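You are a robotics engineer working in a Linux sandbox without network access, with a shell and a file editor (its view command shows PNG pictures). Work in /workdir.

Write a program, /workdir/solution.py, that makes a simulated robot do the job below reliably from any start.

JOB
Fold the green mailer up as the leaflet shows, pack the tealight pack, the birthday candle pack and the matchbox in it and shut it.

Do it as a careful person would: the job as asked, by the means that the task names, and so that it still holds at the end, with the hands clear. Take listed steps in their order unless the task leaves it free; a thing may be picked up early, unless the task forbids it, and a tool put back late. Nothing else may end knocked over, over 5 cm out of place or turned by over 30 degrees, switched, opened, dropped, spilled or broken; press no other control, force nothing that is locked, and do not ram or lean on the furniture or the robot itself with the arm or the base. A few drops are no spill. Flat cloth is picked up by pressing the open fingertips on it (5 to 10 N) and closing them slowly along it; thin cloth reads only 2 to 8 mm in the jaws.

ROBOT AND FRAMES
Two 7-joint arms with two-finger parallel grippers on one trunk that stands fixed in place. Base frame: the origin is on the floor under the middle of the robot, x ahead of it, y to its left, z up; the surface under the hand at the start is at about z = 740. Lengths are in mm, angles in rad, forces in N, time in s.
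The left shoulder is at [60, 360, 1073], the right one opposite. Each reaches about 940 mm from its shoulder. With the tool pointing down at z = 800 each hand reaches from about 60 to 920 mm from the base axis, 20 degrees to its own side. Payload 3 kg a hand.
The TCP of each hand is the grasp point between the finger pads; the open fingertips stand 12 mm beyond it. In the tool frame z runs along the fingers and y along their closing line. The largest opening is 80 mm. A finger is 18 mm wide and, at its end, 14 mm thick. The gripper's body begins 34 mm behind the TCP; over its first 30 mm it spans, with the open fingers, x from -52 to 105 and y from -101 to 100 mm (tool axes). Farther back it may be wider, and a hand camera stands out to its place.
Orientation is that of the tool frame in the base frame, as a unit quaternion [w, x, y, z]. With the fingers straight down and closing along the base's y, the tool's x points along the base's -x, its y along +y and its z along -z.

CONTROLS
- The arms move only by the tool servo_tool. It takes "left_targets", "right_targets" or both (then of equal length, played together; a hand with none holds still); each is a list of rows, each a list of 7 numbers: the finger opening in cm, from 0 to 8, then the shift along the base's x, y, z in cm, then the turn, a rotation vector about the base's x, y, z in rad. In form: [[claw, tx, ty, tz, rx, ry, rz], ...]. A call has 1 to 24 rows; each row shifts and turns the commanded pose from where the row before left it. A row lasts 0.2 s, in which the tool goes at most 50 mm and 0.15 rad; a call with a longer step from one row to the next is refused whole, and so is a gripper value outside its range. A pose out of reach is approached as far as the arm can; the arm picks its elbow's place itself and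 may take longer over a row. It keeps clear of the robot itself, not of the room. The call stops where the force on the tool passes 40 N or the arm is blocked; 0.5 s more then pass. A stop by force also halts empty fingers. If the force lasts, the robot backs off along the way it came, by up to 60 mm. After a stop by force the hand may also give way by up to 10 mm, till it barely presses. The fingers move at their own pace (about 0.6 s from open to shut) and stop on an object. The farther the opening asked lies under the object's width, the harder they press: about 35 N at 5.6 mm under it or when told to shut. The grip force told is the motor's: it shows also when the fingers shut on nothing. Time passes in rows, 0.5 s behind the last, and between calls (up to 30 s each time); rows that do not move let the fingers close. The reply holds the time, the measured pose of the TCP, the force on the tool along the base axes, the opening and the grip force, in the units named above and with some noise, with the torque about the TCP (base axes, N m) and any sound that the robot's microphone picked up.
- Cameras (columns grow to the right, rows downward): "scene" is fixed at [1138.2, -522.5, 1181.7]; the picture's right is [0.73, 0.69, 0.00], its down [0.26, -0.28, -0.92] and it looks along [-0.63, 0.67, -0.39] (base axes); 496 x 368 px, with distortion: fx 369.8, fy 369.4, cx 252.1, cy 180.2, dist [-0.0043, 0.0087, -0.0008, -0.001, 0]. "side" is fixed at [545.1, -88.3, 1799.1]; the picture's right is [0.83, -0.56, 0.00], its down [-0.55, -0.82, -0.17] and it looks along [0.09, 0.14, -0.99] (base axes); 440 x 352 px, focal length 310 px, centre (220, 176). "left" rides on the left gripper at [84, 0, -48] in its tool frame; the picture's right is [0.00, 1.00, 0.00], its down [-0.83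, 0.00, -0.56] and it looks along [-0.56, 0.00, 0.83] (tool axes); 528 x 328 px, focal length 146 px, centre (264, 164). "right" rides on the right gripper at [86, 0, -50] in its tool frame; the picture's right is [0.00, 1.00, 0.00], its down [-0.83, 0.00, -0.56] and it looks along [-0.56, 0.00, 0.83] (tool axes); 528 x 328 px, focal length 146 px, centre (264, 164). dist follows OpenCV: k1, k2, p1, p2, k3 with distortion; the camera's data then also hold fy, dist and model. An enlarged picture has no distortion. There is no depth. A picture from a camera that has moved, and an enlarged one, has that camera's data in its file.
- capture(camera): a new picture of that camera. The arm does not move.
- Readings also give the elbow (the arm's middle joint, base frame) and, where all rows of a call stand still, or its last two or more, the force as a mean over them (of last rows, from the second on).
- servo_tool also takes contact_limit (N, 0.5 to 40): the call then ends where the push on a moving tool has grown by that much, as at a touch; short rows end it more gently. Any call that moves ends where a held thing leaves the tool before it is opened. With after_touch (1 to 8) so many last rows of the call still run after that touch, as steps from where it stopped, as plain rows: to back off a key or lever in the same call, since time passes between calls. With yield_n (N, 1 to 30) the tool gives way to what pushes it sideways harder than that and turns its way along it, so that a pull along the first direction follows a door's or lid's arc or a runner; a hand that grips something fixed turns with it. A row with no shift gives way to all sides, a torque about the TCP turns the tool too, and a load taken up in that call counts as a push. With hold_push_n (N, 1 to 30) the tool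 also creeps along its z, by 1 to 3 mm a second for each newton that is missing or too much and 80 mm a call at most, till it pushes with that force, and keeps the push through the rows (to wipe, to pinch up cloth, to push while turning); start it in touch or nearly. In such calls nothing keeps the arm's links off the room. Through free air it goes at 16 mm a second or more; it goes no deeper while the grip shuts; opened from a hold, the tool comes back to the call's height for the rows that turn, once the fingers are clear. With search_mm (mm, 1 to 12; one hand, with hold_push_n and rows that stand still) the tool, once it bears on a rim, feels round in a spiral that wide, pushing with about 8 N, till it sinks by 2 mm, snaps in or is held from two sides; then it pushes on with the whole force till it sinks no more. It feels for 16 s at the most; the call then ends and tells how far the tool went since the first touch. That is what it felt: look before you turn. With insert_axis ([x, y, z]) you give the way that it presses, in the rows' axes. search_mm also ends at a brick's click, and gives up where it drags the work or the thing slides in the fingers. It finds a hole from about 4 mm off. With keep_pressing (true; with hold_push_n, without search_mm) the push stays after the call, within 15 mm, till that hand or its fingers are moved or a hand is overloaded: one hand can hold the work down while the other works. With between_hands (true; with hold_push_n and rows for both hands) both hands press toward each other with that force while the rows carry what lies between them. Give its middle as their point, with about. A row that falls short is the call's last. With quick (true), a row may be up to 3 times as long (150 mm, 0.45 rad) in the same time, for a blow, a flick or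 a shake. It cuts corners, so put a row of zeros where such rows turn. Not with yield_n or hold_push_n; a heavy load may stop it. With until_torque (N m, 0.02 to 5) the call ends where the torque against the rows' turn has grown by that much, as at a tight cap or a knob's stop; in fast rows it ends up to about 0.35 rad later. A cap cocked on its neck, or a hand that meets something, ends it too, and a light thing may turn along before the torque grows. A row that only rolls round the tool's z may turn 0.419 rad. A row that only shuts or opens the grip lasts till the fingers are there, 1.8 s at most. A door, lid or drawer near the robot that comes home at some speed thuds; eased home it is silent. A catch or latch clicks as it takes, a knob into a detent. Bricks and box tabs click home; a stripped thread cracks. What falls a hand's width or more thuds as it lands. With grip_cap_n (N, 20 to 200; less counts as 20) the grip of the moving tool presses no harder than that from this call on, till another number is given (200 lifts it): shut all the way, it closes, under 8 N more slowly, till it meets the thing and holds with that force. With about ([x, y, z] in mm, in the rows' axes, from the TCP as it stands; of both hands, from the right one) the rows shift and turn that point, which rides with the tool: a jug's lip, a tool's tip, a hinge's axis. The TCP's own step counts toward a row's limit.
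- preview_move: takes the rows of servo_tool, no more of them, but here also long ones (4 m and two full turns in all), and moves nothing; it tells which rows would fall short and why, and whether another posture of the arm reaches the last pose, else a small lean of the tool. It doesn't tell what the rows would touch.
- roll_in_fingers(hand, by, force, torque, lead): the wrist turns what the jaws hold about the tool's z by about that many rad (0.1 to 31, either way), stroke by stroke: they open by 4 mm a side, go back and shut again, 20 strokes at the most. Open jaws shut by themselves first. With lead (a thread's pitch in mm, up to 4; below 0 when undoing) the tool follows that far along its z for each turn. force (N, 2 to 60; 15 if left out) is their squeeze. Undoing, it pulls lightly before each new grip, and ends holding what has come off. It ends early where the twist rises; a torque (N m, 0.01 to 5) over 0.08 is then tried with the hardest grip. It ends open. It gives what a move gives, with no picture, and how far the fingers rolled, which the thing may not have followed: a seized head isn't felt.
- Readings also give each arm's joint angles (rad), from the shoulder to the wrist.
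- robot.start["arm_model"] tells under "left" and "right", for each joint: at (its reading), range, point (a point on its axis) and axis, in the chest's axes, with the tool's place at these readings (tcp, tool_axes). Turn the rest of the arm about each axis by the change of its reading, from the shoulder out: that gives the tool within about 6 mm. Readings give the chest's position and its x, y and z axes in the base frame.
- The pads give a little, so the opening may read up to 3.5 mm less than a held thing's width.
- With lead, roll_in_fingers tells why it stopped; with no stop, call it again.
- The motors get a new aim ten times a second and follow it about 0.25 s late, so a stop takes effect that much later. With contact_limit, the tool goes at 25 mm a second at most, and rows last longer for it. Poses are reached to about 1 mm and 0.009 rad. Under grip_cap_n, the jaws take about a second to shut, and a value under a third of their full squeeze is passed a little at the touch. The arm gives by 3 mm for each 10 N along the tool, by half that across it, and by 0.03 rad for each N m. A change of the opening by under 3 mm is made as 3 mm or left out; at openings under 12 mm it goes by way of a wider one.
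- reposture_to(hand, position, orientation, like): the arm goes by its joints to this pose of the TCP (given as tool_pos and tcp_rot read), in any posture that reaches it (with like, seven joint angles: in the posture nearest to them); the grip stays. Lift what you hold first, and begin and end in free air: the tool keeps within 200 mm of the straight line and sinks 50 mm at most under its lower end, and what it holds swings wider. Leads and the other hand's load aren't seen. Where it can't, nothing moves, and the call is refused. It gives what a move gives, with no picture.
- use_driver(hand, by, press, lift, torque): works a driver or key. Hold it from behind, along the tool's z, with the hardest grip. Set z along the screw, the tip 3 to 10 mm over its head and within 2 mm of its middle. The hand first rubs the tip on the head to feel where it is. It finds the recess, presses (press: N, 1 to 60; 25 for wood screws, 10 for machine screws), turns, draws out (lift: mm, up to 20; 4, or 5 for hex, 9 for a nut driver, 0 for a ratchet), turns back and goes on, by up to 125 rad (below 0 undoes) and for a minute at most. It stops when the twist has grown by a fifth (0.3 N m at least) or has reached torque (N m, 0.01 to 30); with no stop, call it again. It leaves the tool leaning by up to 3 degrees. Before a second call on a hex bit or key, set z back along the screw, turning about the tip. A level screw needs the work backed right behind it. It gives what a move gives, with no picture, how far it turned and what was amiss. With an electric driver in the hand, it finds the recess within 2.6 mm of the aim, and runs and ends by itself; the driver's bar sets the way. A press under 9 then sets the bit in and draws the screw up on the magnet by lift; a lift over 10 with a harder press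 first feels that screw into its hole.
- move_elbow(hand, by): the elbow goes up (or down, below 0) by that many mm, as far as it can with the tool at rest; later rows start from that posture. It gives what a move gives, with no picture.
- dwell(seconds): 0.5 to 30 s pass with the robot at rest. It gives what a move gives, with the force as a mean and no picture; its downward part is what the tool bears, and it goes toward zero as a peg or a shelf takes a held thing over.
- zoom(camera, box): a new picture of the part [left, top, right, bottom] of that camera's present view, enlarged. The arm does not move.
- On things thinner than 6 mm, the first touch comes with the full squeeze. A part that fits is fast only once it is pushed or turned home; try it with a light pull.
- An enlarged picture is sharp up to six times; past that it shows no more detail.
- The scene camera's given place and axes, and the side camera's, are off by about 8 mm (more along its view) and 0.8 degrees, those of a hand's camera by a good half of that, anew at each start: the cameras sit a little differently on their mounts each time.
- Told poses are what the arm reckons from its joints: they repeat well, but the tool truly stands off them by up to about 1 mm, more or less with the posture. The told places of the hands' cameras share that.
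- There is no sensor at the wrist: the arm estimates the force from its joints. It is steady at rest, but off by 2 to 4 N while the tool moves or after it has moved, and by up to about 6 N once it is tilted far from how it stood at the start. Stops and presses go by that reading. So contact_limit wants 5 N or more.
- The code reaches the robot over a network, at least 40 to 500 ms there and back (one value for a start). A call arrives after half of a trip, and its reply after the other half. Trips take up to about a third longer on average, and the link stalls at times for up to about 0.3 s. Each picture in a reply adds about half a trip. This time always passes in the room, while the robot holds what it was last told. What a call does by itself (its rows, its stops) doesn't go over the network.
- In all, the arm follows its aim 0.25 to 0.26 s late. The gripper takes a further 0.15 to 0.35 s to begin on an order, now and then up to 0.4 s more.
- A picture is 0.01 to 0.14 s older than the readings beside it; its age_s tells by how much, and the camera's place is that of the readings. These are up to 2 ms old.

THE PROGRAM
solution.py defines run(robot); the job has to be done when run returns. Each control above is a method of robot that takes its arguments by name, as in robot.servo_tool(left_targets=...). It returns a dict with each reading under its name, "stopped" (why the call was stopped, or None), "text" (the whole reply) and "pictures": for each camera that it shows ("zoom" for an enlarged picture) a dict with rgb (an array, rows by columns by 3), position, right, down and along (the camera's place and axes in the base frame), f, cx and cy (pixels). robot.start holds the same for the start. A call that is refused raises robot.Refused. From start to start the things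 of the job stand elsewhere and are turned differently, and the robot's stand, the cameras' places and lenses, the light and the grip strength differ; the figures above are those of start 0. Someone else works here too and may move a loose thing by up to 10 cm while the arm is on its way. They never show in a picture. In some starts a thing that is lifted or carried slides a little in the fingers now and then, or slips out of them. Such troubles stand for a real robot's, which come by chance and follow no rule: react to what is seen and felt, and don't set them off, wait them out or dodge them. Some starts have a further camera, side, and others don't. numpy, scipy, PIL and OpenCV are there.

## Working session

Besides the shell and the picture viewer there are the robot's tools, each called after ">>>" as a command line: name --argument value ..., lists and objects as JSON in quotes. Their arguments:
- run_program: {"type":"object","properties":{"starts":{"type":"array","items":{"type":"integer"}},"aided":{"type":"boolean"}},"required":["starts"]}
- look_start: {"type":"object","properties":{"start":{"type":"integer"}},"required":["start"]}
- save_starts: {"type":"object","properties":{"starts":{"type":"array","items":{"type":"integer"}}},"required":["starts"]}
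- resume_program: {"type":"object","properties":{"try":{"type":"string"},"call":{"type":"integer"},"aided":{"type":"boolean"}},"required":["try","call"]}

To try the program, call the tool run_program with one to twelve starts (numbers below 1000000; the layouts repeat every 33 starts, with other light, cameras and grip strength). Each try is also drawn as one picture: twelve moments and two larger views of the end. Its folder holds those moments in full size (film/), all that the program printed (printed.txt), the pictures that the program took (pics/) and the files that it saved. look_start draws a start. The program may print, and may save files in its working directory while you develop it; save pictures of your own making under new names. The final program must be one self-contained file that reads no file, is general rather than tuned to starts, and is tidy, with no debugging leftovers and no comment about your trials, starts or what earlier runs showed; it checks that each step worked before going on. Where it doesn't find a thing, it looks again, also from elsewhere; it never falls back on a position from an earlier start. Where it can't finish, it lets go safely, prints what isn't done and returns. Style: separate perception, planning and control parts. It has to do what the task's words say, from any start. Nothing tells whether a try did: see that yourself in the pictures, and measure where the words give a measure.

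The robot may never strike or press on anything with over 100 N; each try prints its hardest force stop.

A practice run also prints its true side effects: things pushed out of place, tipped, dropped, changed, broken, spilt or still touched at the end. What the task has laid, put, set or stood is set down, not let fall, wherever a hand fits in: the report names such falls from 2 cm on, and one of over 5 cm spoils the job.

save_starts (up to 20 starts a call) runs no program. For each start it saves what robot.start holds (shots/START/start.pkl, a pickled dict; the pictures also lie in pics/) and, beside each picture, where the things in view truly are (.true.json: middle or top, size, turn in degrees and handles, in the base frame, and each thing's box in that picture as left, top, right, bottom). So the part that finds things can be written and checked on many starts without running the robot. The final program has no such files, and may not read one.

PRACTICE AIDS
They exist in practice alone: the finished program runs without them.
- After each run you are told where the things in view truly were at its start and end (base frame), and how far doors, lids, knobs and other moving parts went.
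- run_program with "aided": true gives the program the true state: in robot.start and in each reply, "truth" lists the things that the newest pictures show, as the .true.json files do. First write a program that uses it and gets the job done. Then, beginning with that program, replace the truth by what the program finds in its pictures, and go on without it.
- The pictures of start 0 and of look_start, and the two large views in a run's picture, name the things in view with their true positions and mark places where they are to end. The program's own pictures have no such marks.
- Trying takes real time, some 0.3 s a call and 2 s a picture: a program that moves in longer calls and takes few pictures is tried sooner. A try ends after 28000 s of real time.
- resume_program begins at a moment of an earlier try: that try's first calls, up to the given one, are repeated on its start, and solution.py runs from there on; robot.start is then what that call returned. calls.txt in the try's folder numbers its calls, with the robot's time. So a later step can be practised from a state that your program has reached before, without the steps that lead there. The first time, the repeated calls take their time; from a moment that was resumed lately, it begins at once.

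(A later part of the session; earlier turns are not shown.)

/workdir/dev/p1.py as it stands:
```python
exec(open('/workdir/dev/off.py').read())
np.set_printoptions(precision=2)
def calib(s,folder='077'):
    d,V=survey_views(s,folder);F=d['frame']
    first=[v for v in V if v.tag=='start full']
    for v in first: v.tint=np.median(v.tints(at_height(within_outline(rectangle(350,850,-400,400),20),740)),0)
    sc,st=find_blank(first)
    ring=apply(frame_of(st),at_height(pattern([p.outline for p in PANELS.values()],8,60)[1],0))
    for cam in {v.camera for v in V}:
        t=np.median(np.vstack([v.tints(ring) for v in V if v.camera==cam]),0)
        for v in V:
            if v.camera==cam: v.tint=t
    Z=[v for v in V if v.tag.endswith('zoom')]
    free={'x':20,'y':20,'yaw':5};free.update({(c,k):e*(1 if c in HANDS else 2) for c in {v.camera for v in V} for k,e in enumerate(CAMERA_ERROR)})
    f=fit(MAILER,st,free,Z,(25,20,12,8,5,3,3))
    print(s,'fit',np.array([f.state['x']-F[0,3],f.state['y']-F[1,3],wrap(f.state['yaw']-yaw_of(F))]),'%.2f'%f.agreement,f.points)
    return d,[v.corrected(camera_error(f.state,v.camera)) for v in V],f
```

```bash
cd /workdir && cat src/e_planner.py src/e_steps.py
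```

```text
# --------------------------------------------------------- planning: the arms

JOINT_STRIDE = np.array([0.9, 0.9, 1.2, 0.9, 1.6, 1.4, 2.8])
Plan = namedtuple("Plan", "script hands postures score route")
Room = namedtuple("Room", "table obstacles")


class Planner:
    """Chooses among the variants of a step, and finds the hands, postures and routes for it."""

    def __init__(self, arms):
        self.arms = arms
        self.parks = {hand: self.park_postures(hand) for hand in HANDS}

    def park_postures(self, hand):
        arm = self.arms[hand]
        outward = -arm.sign * arm.axis[0][2]
        return [np.array([outward * swing, lean, 0, elbow, 0, math.pi - elbow - lean, -0.8])
                for swing, lean, elbow in ((0.35, -0.6, 2.2), (0.0, -0.9, 2.2), (0.9, -0.4, 2.0))]

    def tracks(self, hand, path, card, obstacles):
        """The joint paths on which this arm can follow the poses, best first, with their scores."""
        arm = self.arms[hand]
        q = arm.postures(path[len(path) // 2])
        for pose in path[len(path) // 2::-1]:
            if len(q):
                q, reached = arm.solve(q, pose, 4)
                q = q[reached]
        history = np.zeros((len(q), 0, 7))
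        for pose in path:
            if len(q):
                q, reached = arm.solve(q, pose, 4)
                keep = reached & (arm.freedom(q) > 0.06)
                q, history = q[keep], np.concatenate([history, q[:, None]], 1)[keep]
        if not len(q):
            return None
        balls = arm.balls(history[:, ::2].reshape(-1, 7)).reshape(len(q), -1, len(arm.link), 3)
        links = (arm.link >= 2) & (arm.link < 6)
        room = np.minimum((balls[:, :, links, 2] - arm.radius[links]).min((1, 2)) - TABLE_Z - 20,
                          arm.own_gap(balls).min(1) + 15)
        covers = np.concatenate([balls[:, :, links], np.zeros(balls[:, :, links, :1].shape) + arm.radius[links, None]], 3)
        room = np.minimum.reduce([room, clearance(covers, card).min((1, 2)) + 10, clearance(covers, obstacles).min((1, 2))])
        speed = np.abs(np.diff(history, axis=1)).max((1, 2))
        score = np.minimum.reduce([arm.freedom(history).min(1) / 0.3, room / 30, (0.9 - speed) / 0.5])
        order = np.argsort(-score)[:12]
        return history[order], balls[order], score[order]

    def assess(self, script, frame, room, hands, now):
        """The best plan for a script with this hand for each role, or None."""
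        card, found = spatial.cKDTree(apply(frame, script.card)), {}
        for role, path in script.paths.items():
            found[role] = self.tracks(hands[role], [pose.under(frame) for pose in path], card, room.obstacles)
            if found[role] is None:
                return None
        roles = list(found)
        score = found[roles[0]][2]
        effort = [np.abs(found[role][0][:, 0] - now[hands[role]]).max(1) + np.abs(found[role][0][:, 0, 2]) for role in roles]
        if len(roles) == 2:
            a, b = (found[role] for role in roles)
            arm_a, arm_b = (self.arms[hands[role]] for role in roles)
            apart = np.array([self.arms_gap(arm_a, one, arm_b, b[1]).min(1) for one in a[1]])
            score = np.minimum(np.minimum(score[:, None], b[2]), apart / 30)
            effort = [effort[0][:, None] + effort[1]]
        merit = np.minimum(score, 1.0) + 0.05 * np.minimum(score, 2.0) - 0.015 * effort[0]
        best = np.unravel_index(np.argmax(merit), merit.shape)
        postures = {hands[role]: found[role][0][i] for role, i in zip(roles, best)}
        return Plan(script, hands, postures, float(merit[best]) - script.penalty, None)

    @staticmethod
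    def arms_gap(arm_a, balls_a, arm_b, balls_b):
        """Least distance of the arms; the scripts themselves keep the two grippers apart."""
        links_a, links_b = arm_a.link < 6, arm_b.link < 6
        return np.minimum(gap(balls_a[..., links_a, :], arm_a.radius[links_a], balls_b, arm_b.radius),
                          gap(balls_a, arm_a.radius, balls_b[..., links_b, :], arm_b.radius[links_b]))

    @staticmethod
    def fits(script, frame, room):
        """Whether the hands keep off all that they should, and the table bears what they press."""
        balls = np.c_[apply(frame, script.balls[:, :3]), script.balls[:, 3]]
        return (clearance(balls, room.obstacles).min() > 2 and script.misses_card
                and inside(room.table, apply(frame, script.pressed)).min() > 8)

    def choose(self, scripts, frame, room, now, enough=0.9):
        """The best plan among the scripts and both ways of sharing the roles, or None."""
        best = None
        for script in scripts:
            if not self.fits(script, frame, room):
                continue
            plans = [self.assess(script, frame, room, dict(zip(("work", "hold"), order)), now) for order in (HANDS, HANDS[::-1])]
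            for plan in sorted(filter(None, plans), key=lambda plan: -plan.score):
                if plan.score > (best.score if best else 0.0):
                    route = self.route(now, self.first_postures(plan.postures, now))
                    best = best if route is None else plan._replace(route=route)
            if best and best.score > enough:
                break
        return best

    def hop(self, hand, origin, target, other_q):
        """Postures that lead from one to another over all that is on the table and past the other arm, or None."""
        arm, other = self.arms[hand], self.arms[HANDS[hand == "left"]]
        moving = arm.link >= 3

        def heights(balls):
            return (balls[:, moving, 2] - arm.radius[moving]).min(1) - TABLE_Z

        if np.abs(target - origin).max() < 0.02:
            return []
        fewest = math.ceil((np.abs(target - origin) / JOINT_STRIDE).max()) + 1
        for count in (fewest, fewest + 1, fewest + 4):
            stops = np.linspace(origin, target, count)
            for _ in range(4):
                stops[1:-1, 3] -= np.maximum(CRUISE + 20 - heights(arm.balls(stops))[1:-1], 0) / 450
            balls = arm.balls(np.vstack([np.linspace(a, b, 8) for a, b in zip(stops, stops[1:])]))
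            checks = ((heights(balls), CRUISE - 25), (arm.own_gap(balls), 0),
                      (gap(balls, arm.radius, other.balls(other_q), other.radius), 30))
            free = [values.min() > min(wanted, values[0] - 3, values[-1] - 3) for values, wanted in checks]
            if free[0]:
                return list(stops[1:]) if all(free) and arm.freedom(stops[1:]).min() > 0.02 else None
        return None

    def route(self, now, goal):
        """Joint moves, one arm at a time, from the postures now to the goal's, or None."""
        stops = {hand: [now[hand], goal[hand]] + self.parks[hand] for hand in HANDS}
        ways = {(0, 0): []}
        queue = [(0, 0)]
        for state in queue:
            if (1, 1) in ways:
                return ways[1, 1]
            for k, hand in enumerate(HANDS):
                other_q = stops[HANDS[1 - k]][state[1 - k]]
                for i, q in enumerate(stops[hand]):
                    after = (i, state[1]) if k == 0 else (state[0], i)
                    if after in ways or not self.apart(hand, q, other_q, after == (1, 1)):
                        continue
                    hop = self.hop(hand, stops[hand][state[k]], q, other_q)
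                    if hop is not None:
                        ways[after] = ways[state] + [(hand, q) for q in hop]
                        queue.append(after)
        return None

    def apart(self, hand, q, other_q, planned):
        arm, other = self.arms[hand], self.arms[HANDS[hand == "left"]]
        return planned or gap(arm.balls(q), arm.radius, other.balls(other_q), other.radius)[0] > 30

    def first_postures(self, postures, now):
        """Where both arms begin, for joint paths of one or both; an arm without a part rests out of the way."""
        goal = {hand: path[0] for hand, path in postures.items()}
        for hand, busy in (HANDS, HANDS[::-1]):
            if hand not in postures:
                arm, balls = self.arms[hand], self.arms[busy].balls(postures[busy])
                choices = [now[hand]] + self.parks[hand]
                gaps = [gap(balls, self.arms[busy].radius, arm.balls(q), arm.radius).min() for q in choices]
                goal[hand] = choices[int(np.argmax(np.minimum(gaps, 80)))]
        return goal

    def vantage(self, hand, target, bearing, tilt, now):
        """A route to where this hand's camera looks down on a target, or None."""
        arm = self.arms[hand]
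        R = leaning(downward(bearing + 180), bearing + 180, tilt)
        pose = cruising(Pose(np.zeros(3), R, 80.0)).moved(UP * 15)
        back = (pose.p[2] + 50) * math.tan(math.radians(22 + tilt)) - 84
        q = arm.postures(pose.moved((*target[:2], TABLE_Z) - heading(bearing) * back))
        q = q[(arm.freedom(q) > 0.15) & (arm.own_gap(arm.balls(q)) > 0)]
        if not len(q):
            return None
        q = q[np.argmin(np.abs(q - now[hand]).max(1) + np.abs(q[:, 2]))]
        return self.route(now, self.first_postures({hand: q[None]}, now))


# ------------------------------------- planning: the steps and where to do them

Step = namedtuple("Step", "name scripts result done pack", defaults=(None,))
SLOTS = dict(zip(PACKS, ((-24, 3, CARD), (24, 3, CARD), (24, -4, CARD + PACKS[1].size[2]))))
SHOULDERS = np.array([(60.0, 360.0), (60.0, -360.0)])
EASY_REACH = 770.0
ROBOT_STAND = np.array([(165.0, y, TABLE_Z) for y in range(-520, 521, 15)])
GOOD_SCORE = 0.5


class World(namedtuple("World", "mailer packs table fixed")):
    """The state of the mailer and of each pack that lies outside it, the table's outline,
    and points all over the things that must stay where they are."""

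    @property
    def frame(self):
        return frame_of(self.mailer)

    @property
    def place(self):
        return np.array([self.mailer[key] for key in ("x", "y", "yaw")])

    def changed(self, changes):
        return self._replace(mailer={**self.mailer, **changes})

    def placed(self, place):
        return self.changed(dict(zip(("x", "y", "yaw"), place)))

    def without(self, *packs):
        return self._replace(packs={pack: state for pack, state in self.packs.items() if pack not in packs})

    def origin(self, pack):
        """A pack's frame in the mailer frame."""
        return np.linalg.inv(self.frame) @ frame_of(self.packs[pack])

    def room(self, *more):
        points = [self.fixed, ROBOT_STAND, *more] + [pack_points(pack, state) for pack, state in self.packs.items()]
        return Room(self.table, spatial.cKDTree(np.vstack(points)))


def pack_points(pack, state):
    rim = along_outline(footprint(pack.size), 6)
    top = np.vstack([rim, within_outline(footprint(pack.size), 12)])
    return apply(frame_of(state), np.vstack([at_height(rim, 2), at_height(top, pack.size[2])]))


def front_steps():
    return [Step("stand the front wall up", lambda world: fold_front(), {"front": 85}, lambda f: f["front"] > 70)]


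def back_steps(side):
    wing = "wing" + side
    return [Step("stand a wing up", lambda world: stand_wing(side), {wing: 66}, lambda f: f[wing] > 45 or f["back"] > 60),
            Step("stand the back wall up", lambda world: fold_back(side), {"back": 79, "lid": -14, wing: 50},
                 lambda f: f["back"] > 60)]


def side_steps(side, first):
    outer, top, inner = (name + side for name in ("outer", "top", "inner"))

    def ear_step(wall):
        ear = wall + "_ear" + side
        return Step(f"turn the {ear} in", lambda world: fold_ear(wall, side, world.mailer, first), {ear: 71},
                    lambda f: f[ear] > 48 or f[outer] > 30)

    rolled = {outer: 90, top: 87, inner: 93, "front_ear" + side: 90, "back_ear" + side: 90, "front": 89, "back": 89}
    return [ear_step("back"), ear_step("front"),
            Step(f"raise the side{side}", lambda world: raise_side(side, world.mailer), {outer: 52, top: 8, inner: 40},
                 lambda f: f[outer] > 30),
            Step(f"roll the side{side} in", lambda world: roll_side(side, world.mailer, first), rolled,
                 lambda f: f[outer] > 82 and f[outer] + f[top] + f[inner] > 235)]


def pack_step(pack):
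    return Step("pack the " + pack.name, lambda world: stow(pack.size, world.origin(pack), SLOTS[pack], world.mailer), {},
                lambda f: False, pack)


def lid_steps():
    def wing_step(side):
        return Step(f"fold the wing{side}", lambda world: fold_wing(side, world.mailer), {"wing" + side: 89},
                    lambda f: f["wing" + side] > 84 or f["lid"] > 40)

    return [wing_step("+"), wing_step("-"),
            Step("fold the tuck flap", lambda world: bend_tuck(world.mailer), {"tuck": 68, "lid": -19}, lambda f: f["tuck"] > 52),
            Step("shut the lid", lambda world: shut_lid(world.mailer), {"lid": 91, "tuck": 90}, lambda f: f["lid"] > 86)]


def next_stage(world):
    """The ways to go on: lists of steps, each to be done without moving the mailer in between."""
    def undone(steps):
        return [step for step in steps if not step.done(world.mailer)]

    first = all(undone(side_steps(side, True)) for side in "+-")
    floor = [pack for pack in PACKS[:2] if pack in world.packs]
    for choices in ([front_steps()], [back_steps(side) for side in "+-"], [side_steps(side, first) for side in "+-"],
                    [[pack_step(pack)] for pack in floor or world.packs], [lid_steps()]):
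        ways = [way for way in map(undone, choices) if way]
        if ways:
            return [way for way in ways if len(way) == min(map(len, ways))]
    return []


def reach_of(points):
    return np.linalg.norm(np.asarray(points)[..., None, :2] - SHOULDERS, axis=-1).min(-1)


Layout = namedtuple("Layout", "way legs plans score")


class Arranger:
    """Finds where the mailer must lie for the next steps, how to slide it there, and where to put packs aside."""

    def __init__(self, planner, world, now):
        self.planner, self.world, self.now = planner, world, now
        self.room = world.room()
        self.card = mailer_points(world.mailer)
        self.card = self.card[self.card[:, 2] < 270]
        lid_down = world.mailer["back"] < 45
        self.feet = at_height(rectangle(-80, 80, -50, 50) + [(0, 130)] * lid_down, 0)
        self.margins = np.minimum(self.margins_at(world.place) - 2, (16, 6))

    def margins_at(self, place):
        frame = on_table(*place)
        return np.array([self.room.obstacles.query(apply(frame, self.card), distance_upper_bound=40)[0].min(),
                         inside(self.world.table, apply(frame, self.feet)).min()])

    def free(self, place):
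        return (self.margins_at(place) >= self.margins).all()

    def places(self):
        """Places for the mailer, the most promising first: ahead of the robot with the lid away from it, and near."""
        grid = np.array(list(itertools.product(range(410, 690, 25), range(-330, 331, 30), range(-170, 11, 12))), float)
        askew = wrap(grid[:, 2] + 90 - np.degrees(np.arctan2(grid[:, 1], grid[:, 0])))
        away = np.linalg.norm(grid[:, :2] - self.world.place[:2], axis=1)
        cost = ((np.hypot(grid[:, 0], grid[:, 1]) - 570) / 50) ** 2 + (grid[:, 1] / 110) ** 2 + (askew / 20) ** 2 + away / 100
        spacing, tried = np.array([40, 45, 18]), np.zeros((0, 3))
        for place in grid[np.argsort(cost)[:2500]]:
            if not (np.abs(tried - place) < spacing).all(1).any() and self.free(place):
                tried = np.vstack([tried, place])
                yield place

    def slideways(self, goal):
        """Free ways for the mailer to a place, as rows of places."""
        start = self.world.place
        turned = wrap(goal[2] - start[2])
        for angle in [turned] + [turned - math.copysign(360, turned)] * (abs(turned) > 100):
            change = np.array([*(goal - start)[:2], angle])
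            for shifted, part, aside in itertools.product((0.5, 0.1, 0.9), (0.5, 0.1, 0.9), (0, 50, -50)):
                stops = [start, start + change * (shifted, shifted, part) + (aside, aside / 2, 0), start + change]
                way = np.vstack([np.linspace(a, b, 2 + int(np.linalg.norm((b - a) / (15, 15, 4))))[1:]
                                 for a, b in zip(stops, stops[1:])])
                if all(self.free(place) for place in way[::-1]):
                    yield way
                    break

    def legs(self, way):
        """The way cut into parts that one grip each can do, or None."""
        for count in (1, 2, 3, 4):
            legs, world = np.array_split(way, count), self.world
            for leg in legs:
                if not len(leg) or not self.planner.choose(slide_through(world, leg), world.frame, self.room, self.now, 0.3):
                    break
                world = world.placed(leg[-1])
            else:
                return legs
        return None

    def plans_at(self, steps, place, wanted):
        """Plans for all steps with the mailer at a place, or None where one scores no more than wanted."""
        world, plans = self.world.placed(place), []
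        for step in steps:
            plan = self.planner.choose(step.scripts(world), world.frame, world.without(step.pack).room(), self.now, GOOD_SCORE)
            if not plan or plan.score <= wanted:
                return None
            plans.append(plan)
            world = world.changed(step.result)
        return plans

    def layout(self, ways, tries):
        """The first good layout for one of the ways to go on, else the best of so many tries, or None."""
        best = None
        movable = self.world.mailer["front"] > 50
        for i, place in enumerate(itertools.chain([self.world.place], itertools.islice(self.places(), tries * movable))):
            slideways = list(self.slideways(place)) if i else None
            for way in ways if slideways != [] else []:
                plans = self.plans_at(way, place, best.score if best else 0.0)
                legs = plans and next(filter(None, map(self.legs, slideways)), None) if i else []
                if plans and legs is not None:
                    best = Layout(way, legs, plans, min(plan.score for plan in plans))
                    if best.score > (GOOD_SCORE if i else GOOD_SCORE / 2):
                        return best
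        return best

    def taken_by(self, layout):
        """Points that the mailer and the hands pass close over the table in a layout."""
        places = np.vstack([self.world.place] + layout.legs)
        balls = np.vstack([plan.script.balls for plan in layout.plans])
        low = balls[balls[:, 2] - balls[:, 3] < 25, :3] * (1, 1, 0)
        return np.vstack([apply(on_table(*place), self.card) for place in places] + [apply(on_table(*places[-1]), low)])

    def removal(self, pack, taken):
        """Scripts that bring a pack to a free spot within easy reach and off the points taken, as a function
        of the world, or None."""
        state, others = self.world.packs[pack], self.world.without(pack)
        here, card = np.array([state["x"], state["y"]]), apply(self.world.frame, self.card)
        near = others.room(card).obstacles
        busy = others.room(card, taken).obstacles
        spots = here + within_outline(rectangle(-330, 330, -330, 330), 20)
        spots = spots[(inside(others.table, spots) > 45) & (reach_of(spots) < EASY_REACH)
                      & (np.linalg.norm(spots - SHOULDERS[:, None], axis=2).min(0) > 400)]
        points = pack_points(pack, state) - (*here, 0)
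        gaps = np.array([busy.query(points + (*spot, 0), distance_upper_bound=60)[0].min() for spot in spots])
        costs = np.linalg.norm(spots - here, axis=1) - 8 * np.minimum(gaps, 42)
        least = min(8.0, near.query(points + (*here, 0))[0].min() - 1)
        for spot in spots[gaps > 26][np.argsort(costs[gaps > 26])][:40:2]:
            clear = all(near.query(points + (*stop, 0))[0].min() > least for stop in np.linspace(here, spot, 12))
            for scripts in [functools.partial(removal_scripts, pack, spot, pushing) for pushing in (False, True)[:1 + clear]]:
                if self.planner.choose(scripts(self.world), self.world.frame, others.room(), self.now, 0.3):
                    return scripts
        return None


def slide_through(world, places):
    return slide(world.mailer, [np.linalg.inv(world.frame) @ on_table(*place) for place in places])


def removal_scripts(pack, spot, pushing, world):
    state, origin = world.packs[pack], world.origin(pack)
    goal = np.linalg.inv(world.frame) @ on_table(*spot, state["yaw"])
    if not pushing:
        return set_aside(pack.size, origin, goal, world.mailer)
    headings = [math.degrees(math.atan2(y - state["y"], x - state["x"])) - world.mailer["yaw"] for x, y in SHOULDERS]
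    return drag(pack.size, origin, goal[:3, 3] - origin[:3, 3], headings, world.mailer)


Action = namedtuple("Action", "name scripts result pack stows", defaults=(None, False))


def next_action(planner, world, now):
    """What to do next: a step, a slide of the mailer for it, or the removal of a pack; None when all is done."""
    ways = next_stage(world)
    if not ways:
        return None
    arranger = Arranger(planner, world, now)
    far = [way[0].pack for way in ways if way[0].pack and reach_of(frame_of(world.packs[way[0].pack])[:3, 3]) > EASY_REACH + 40]
    near = [way for way in ways if way[0].pack not in far]
    layout = arranger.layout(near, 25) if near else None
    if not layout or layout.score < GOOD_SCORE / 2:
        wanted = [way[0].pack for way in ways if way[0].pack]
        spare = [pack for pack in world.packs if pack not in wanted]
        roomy = Arranger(planner, world.without(*spare), now).layout(near, 40) if near and spare else None
        if roomy and (not layout or roomy.score > layout.score + 0.1):
            taken = arranger.taken_by(roomy)
            tree = spatial.cKDTree(taken)
            movers = sorted(spare, key=lambda pack: tree.query(pack_points(pack, world.packs[pack]))[0].min())[:1]
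        else:
            taken, movers = mailer_surroundings(world), [] if layout else far + [pack for pack in wanted if pack not in far]
        for pack in movers:
            scripts = arranger.removal(pack, taken)
            if scripts:
                return Action("move the " + pack.name, scripts, {}, pack)
    if not layout:
        raise Failure("found no way to " + ways[0][0].name)
    if layout.legs:
        leg = layout.legs[0]
        return Action("slide the mailer to " + layout.way[0].name, lambda world: slide_through(world, leg),
                      dict(zip(("x", "y", "yaw"), leg[-1])))
    step = layout.way[0]
    return Action(step.name, step.scripts, step.result, step.pack, bool(step.pack))


def mailer_surroundings(world):
    """Points of the table so near the box that a hand could not take a pack there."""
    return apply(world.frame, at_height(within_outline(rectangle(-165, 165, -130, 190), 15), 2))
```

```bash
cd /workdir && cat src/f_control.py src/g_job.py dev/sim.py dev/mkworlds.py dev/aid.py
```

```text
# ------------------------------------------------------------------ control

ROWS_PER_CALL = 24
ROW_TURN = 0.14


class Control:
    """Turns paths of poses into the robot's calls and keeps track of the hands' aims."""

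    def __init__(self, robot):
        self.robot = robot
        self.readings = robot.start
        self.aim = {hand: self.measured(hand) for hand in HANDS}
        self.grip, self.caps = FIRM, dict.fromkeys(HANDS, FIRM)
        self.clicks = 0

    def measured(self, hand):
        w, x, y, z = self.readings[hand + "_tcp_rot"]
        return Pose(np.array(self.readings[hand + "_tool_pos"], float),
                    Rotation.from_quat([x, y, z, w]).as_matrix(), float(self.readings[hand + "_width"]))

    def joints(self):
        return {hand: np.array(self.readings[hand + "_joint angles"], float) for hand in HANDS}

    def force(self, hand):
        return np.array(self.readings[hand + "_ft_force"], float)

    def call(self, name, **arguments):
        try:
            reply = getattr(self.robot, name)(**arguments)
        except self.robot.Refused as refusal:
            raise Failure(f"{name} was refused: {refusal}") from refusal
        if "left_tool_pos" in reply:
            self.readings = reply
        self.clicks += str(reply.get("heard")).count("click")
        return reply

    def resync(self, hands):
        for hand in hands:
            self.aim[hand] = self.measured(hand).opened(self.aim[hand].w)

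    def follow(self, paths, step=45.0, rest=0, carrying=False, **options):
        """Plays paths of poses. Returns True where it ended early, at a touch that was asked for."""
        steps = subdivide({hand: [self.aim[hand]] + list(path) for hand, path in paths.items()}, step, ROW_TURN)
        steps = {hand: path + path[-1:] * rest for hand, path in steps.items()}
        interruptions = 0
        while any(steps.values()):
            stopped = self.servo({hand: self.rows(hand, path[:ROWS_PER_CALL]) for hand, path in steps.items()}, **options)
            if not stopped:
                steps = {hand: path[ROWS_PER_CALL:] for hand, path in steps.items()}
                continue
            if "as much as was asked" in stopped:
                self.resync(paths)
                return True
            aims = dict(self.aim)
            self.resync(HANDS)
            interruptions += 1
            if carrying or "left the tool" not in stopped or interruptions > 4:
                raise Failure("a move was stopped: " + stopped)
            # Card that springs from between the fingers is no loss: both hands take up their aims again.
            row = re.search(r"row (\d+)", stopped)
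            done = int(row.group(1)) - 1 if row else 0
            remaining = {hand: steps[hand][done:] if hand in steps else [aims[hand]] for hand in HANDS}
            steps = subdivide({hand: [self.aim[hand]] + path for hand, path in remaining.items()}, step, ROW_TURN)
        for hand in paths:
            if self.measured(hand).steps_to(self.aim[hand], 16, 0.1) > 1:
                self.resync([hand])
                raise Failure(f"the {hand} hand fell short of its aim")
        return False

    def press(self, hand, w, newtons, rest, until_click=False):
        """Presses along the tool with a steady force, with the jaws at the opening w."""
        clicks = self.clicks
        for _ in range(2 if until_click else 1):
            stopped = self.servo({hand: [[w / 10, 0, 0, 0, 0, 0, 0]] * (rest + 1)}, hold_push_n=newtons, keep_pressing=True)
            self.aim[hand] = self.measured(hand).opened(w)
            if stopped and "left the tool" not in stopped:
                raise Failure("a press was stopped: " + stopped)
            if self.clicks > clicks:
                break

    def servo(self, rows, **options):
        if any(self.caps[hand] != self.grip for hand in rows):
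            options["grip_cap_n"] = self.grip
            self.caps.update(dict.fromkeys(rows, self.grip))
        return self.call("servo_tool", **{hand + "_targets": r for hand, r in rows.items()}, **options)["stopped"]

    def rows(self, hand, poses):
        rows = []
        for pose in poses:
            vector = Rotation.from_matrix(pose.R @ self.aim[hand].R.T).as_rotvec()
            rows.append([float(v) for v in (pose.w / 10, *(pose.p - self.aim[hand].p) / 10, *vector)])
            self.aim[hand] = pose
        return rows

    def dwell(self, seconds):
        self.call("dwell", seconds=seconds)

    def go_by_joints(self, hand, pose, q):
        x, y, z, w = Rotation.from_matrix(pose.R).as_quat()
        reply = self.call("reposture_to", hand=hand, position=pose.p.tolist(),
                          orientation=[float(v) for v in (w, x, y, z)], like=q.tolist())
        self.resync([hand])
        if reply["stopped"]:
            raise Failure("a change of posture was stopped: " + reply["stopped"])

    def picture(self, camera, box=None):
        if box is None:
            return self.call("capture", camera=camera)["pictures"][camera]
        return self.call("zoom", camera=camera, box=[int(v) for v in box])["pictures"]["zoom"]


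# ------------------------------------------------------------------ the job

class Job:
    def __init__(self, robot):
        self.control = Control(robot)
        self.planner = Planner(robot.start)
        self.frame = np.eye(4)

    def travel(self, goal):
        for hand, q in self.planner.route(self.control.joints(), goal):
            self.control.go_by_joints(hand, self.planner.arms[hand].pose(q), q)

    def perform(self, scripts):
        now = self.control.joints()
        plan = self.planner.choose(scripts, self.frame, now)
        if plan is None:
            raise Failure("the arms cannot reach")
        goal = {hand: plan.postures[hand][0] if hand in plan.postures else self.planner.clear_of(hand, plan, now)
                for hand in HANDS}
        self.travel(goal)
        self.play(plan)

    def play(self, plan):
        sketch = plan.script.sketch()

        def follow(paths, **options):
            paths = {plan.hands[role]: [pose.under(self.frame) for pose in path] for role, path in paths.items() if path}
            return self.control.follow(paths, **options)

        follow({role: path[:1] for role, path in sketch.items()}, rest=2)
        for move in plan.script.moves:
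            options = {"contact_limit": move.limit} if move.limit else {}
            self.control.grip = move.grip
            if move.push:
                self.control.press(plan.hands["work"], move.work[0].w, move.push, move.rest, move.click)
            elif follow({"work": move.work, "hold": move.hold}, step=move.step, rest=move.rest,
                        carrying=bool(move.width), **options):
                raise Failure("the hand met something")
            if move.width and not -4.5 < self.control.measured(plan.hands["work"]).w - move.width < 3.0:
                raise Failure("the jaws do not hold what they should")
            if move.dwell:
                self.control.dwell(move.dwell)
            self.after(plan, move)
        follow({role: path[-1:] for role, path in sketch.items()})

    def after(self, plan, move):
        pass


exec(open('/workdir/dev/off.py').read())
import sys
WS=pickle.load(open('/workdir/dev/worlds.pkl','rb'))
def world_of(s):
    m,packs,tab,fixed=WS[s];st=start(s)
    return Planner({h:Arm(st,h) for h in HANDS}),World({**dict.fromkeys(list(PANELS)[1:],0.),**m},{p:packs[p.name] for p in PACKS},tab,fixed),{h:np.array(st[h+'_joint angles']) for h in HANDS}
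def short(n): return n.replace('slide the mailer to ','>').replace('the ','').replace('birthday ','').replace(' pack','').replace('stand ','').replace('turn ','').replace('fold ','').replace(' up','').replace(' in','').replace(' wall','').replace('_ear','E').replace(' side','')
def simulate(s):
    pl,w,now=world_of(s);out=[];t0=time.time()
    try:
        for i in range(45):
            t=time.time();a=next_action(pl,w,now)
            if a is None: break
            p=pl.choose(a.scripts(w),w.frame,w.without(a.pack).room(),now)
            if p is None: raise Failure('no plan for '+a.name)
            for h,q in p.route: now[h]=q
            now.update({h:q[-1] for h,q in p.postures.items()})
            w=w.changed(a.result);o=short(a.name)
            if 'x' in a.result: o='>%d,%d,%d'%tuple(w.place)
            elif a.stows: w=w.without(a.pack)
            elif a.pack:
                sp=a.scripts.args[1];w=w._replace(packs={**w.packs,a.pack:{**w.packs[a.pack],'x':sp[0],'y':sp[1]}});o+=' %s%d,%d'%('drag' if a.scripts.args[2] else '',*sp)
            out.append(o+('(%.1f)'%p.score if p.score<.5 else '')+('[%ds]'%(time.time()-t) if time.time()-t>15 else ''))
    except Failure as e: out.append('FAIL '+str(e))
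    print(s,' | '.join(out),'%ds'%(time.time()-t0),flush=True);return pl,w,now
if __name__=='__main__':
    for s in sys.argv[1:]: simulate(int(s))
exec(open('/workdir/dev/p1.py').read())
W={}
for s in range(20):
    V=start_views(s)
    for b in(None,1):
        b=b and find_blank(V)[1]
        for v in V:
            t=table_tint([v],b);v.tint=v.tint if t is None else t
    if s in(0,2,6,10,12): V=[v for v in calib(s)[1] if v.tag.endswith('full')]
    T=things(s);tab=find_table(V,b);m=T['green mailer']
    packs={p.name:dict(x=T[p.name]['centre'][0],y=T[p.name]['centre'][1],yaw=T[p.name]['yaw']) if p.name in T else find_pack(p,V,*WORKSPACE,lambda c:inside(tab,c)>0)[1] for p in PACKS}
    outs=[apply(frame_of(packs[p.name]),at_height(footprint(p.size),0))[:,:2] for p in PACKS]
    W[s]=(dict(x=m['centre'][0],y=m['centre'][1],yaw=m['yaw']),packs,tab,np.vstack([find_leaflet(V),find_cloth(V,tab,outs)]))
pickle.dump(W,open('/workdir/dev/worlds.pkl','wb'))
# ---- dev only
np.set_printoptions(precision=1,suppress=True,linewidth=200)
TN={'back wall':'back','front wall':'front','left back ear':'back_ear-','right back ear':'back_ear+','left front ear':'front_ear-','right front ear':'front_ear+','left outer wall':'outer-','right outer wall':'outer+','left wall top':'top-','right wall top':'top+','left inner wall':'inner-','right inner wall':'inner+','lid':'lid','left lid wing':'wing-','right lid wing':'wing+','tuck flap':'tuck'}
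PIV={'back':(0,59),'front':(0,-59),'outer+':(88.3,0),'outer-':(-88.3,0)}
def proj0(pic,P):
    d=np.array(P,float)-np.array(pic['position']);z=d@np.array(pic['along'])
    return np.array([pic['cx']+pic['f']*(d@np.array(pic['right']))/z,pic['cy']+pic['f']*(d@np.array(pic['down']))/z])
class Aid(Job):
    def __init__(s,robot):
        super().__init__(robot);s.T={};s.cams={};s.tfolds={};s.take(robot.start);s.calls=0;s.handview=False;s.brief=True
        c=s.control.call
        def call(name,**a):
            r=c(name,**a);s.calls+=1;s.take(r)
            if r.get('stopped') and 'as much as' not in r['stopped']: print('STOP',r['stopped'][:100])
            for k in r:
                if 'hear' in k or (k not in('text','pictures','truth') and isinstance(r[k],str) and re.search('click|thud|crack',r[k])): print('    ',k,str(r[k])[:150])
            return r
        s.control.call=call
        ch=s.planner.choose
        def choose(scripts,frame,now,**k):
            import time;t=time.time();p=ch(scripts,frame,now,**k)
            print('plan',None if p is None else (scripts.index(p.script),p.hands,round(p.score,2)),'%.1fs'%(time.time()-t));return p
        s.planner.choose=choose
    def take(s,r):
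        s.now={t['name'].replace('green mailer ',''):t for t in r.get('truth',[]) or []};s.T.update(s.now)
        for k,t in s.now.items():
            if k in TN: s.tfolds[TN[k]]=t['now']
    def true_frame(s):
        T={}
        for cam in('scene','side'):
            try: s.control.picture(cam);T.update(s.now)
            except Failure: pass
        m=T['green mailer'];A=[(0,0)];B=[m['centre'][:2]];w=[1]
        for k,t in T.items():
            if TN.get(k) in PIV: A.append(PIV[TN[k]]);B.append(t['pivot'][:2])
        A,B=np.array(A,float),np.array(B,float)
        f=lambda v:np.r_[(apply(on_table(*v),at_height(A,0))[:,:2]-B).ravel(),v[2]-m['yaw']]
        v=optimize.least_squares(f,[*m['centre'][:2],m['yaw']]).x
        return on_table(*v)
    def locate(s):
        s.frame=s.true_frame()
    def peek(s,tag='',at=(0,30,60),half=230,cam='scene',hand=None):
        if cam not in s.cams: s.cams[cam]=s.control.picture(cam)
        pic=s.cams[cam];P=apply(s.frame,at);u=proj0(pic,P);k=half*pic['f']/((P-pic['position'])@pic['along']);H,W=pic['rgb'].shape[:2]
        if hand: s.control.picture(hand,[100,30,428,274])
        else: s.control.picture(cam,[max(0,u[0]-k),max(0,u[1]-k*.74),min(W,u[0]+k),min(H,u[1]+k*.74)])
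        seen=dict(s.now)
        try: s.control.picture('side');seen.update(s.now)
        except Failure: pass
        s.now=seen
        if 'lid' in seen and 'back wall' not in seen and 'green mailer' in s.T:
            m=s.T['green mailer'];P=apply(np.linalg.inv(on_table(*m['centre'][:2],m['yaw'])),seen['lid']['pivot'])
            s.tfolds['back']=math.degrees(math.atan2(P[2]-1.5,P[1]-59));s.T['back wall']=seen['back wall']={'now':s.tfolds['back']}
        m=s.T['green mailer'];inv=np.linalg.inv(s.frame)
        ab=lambda n:n.replace('front_ear','fe').replace('back_ear','be')
        print('#%d'%s.calls,tag,'|',' '.join('%s=%.0f%s'%(ab(TN[k]),t['now'],'' if k in s.now else '?') for k,t in s.T.items() if k in TN and abs(t['now'])>.5 and not(s.brief and 86<t['now']<95 and TN[k][:3] not in('lid','tuc','win'))),'| box',apply(inv,m['centre']),'%.0f'%wrap(m['yaw']-yaw_of(s.frame)),m['tilt'],'|',*['%s%s'%(h[0],inv[:3,:3]@s.control.force(h)) for h in HANDS],'w',*[s.control.readings[h+'_width'] for h in HANDS])
    def move_to(s,x,y,yaw):
        a=np.array([*s.frame[:2,3],yaw_of(s.frame)]);d=np.array([x,y,a[2]+wrap(yaw-a[2])])-a;inv=np.linalg.inv(s.frame)
        s.perform(slide(s.tfolds,[inv@on_table(*(a+d*t)) for t in np.linspace(0,1,9)[1:]]));s.locate();print('now at',s.frame[:2,3],'%.1f'%yaw_of(s.frame))
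    def after(s,plan,move):
        if move.note: s.peek(move.note,hand=plan.hands['work'] if s.handview else None)
def run(robot):
    j=Aid(robot)
    try: main(j)
    except Failure as e: print('FAILURE',e);j.peek('failed')
def letgo(j):
    c=j.control
    for h in HANDS:
        P=c.aim[h]
        if lowest_point(P)<CRUISE+740:
            c.follow({h:[P.moved(UP*2).opened(max(P.w,30))]},rest=3);c.follow({h:[c.aim[h].backed(40).moved(UP*15)]},step=15)
            c.follow({h:[c.aim[h].moved(UP*max(0,CRUISE+740-lowest_point(c.aim[h])))]})
```

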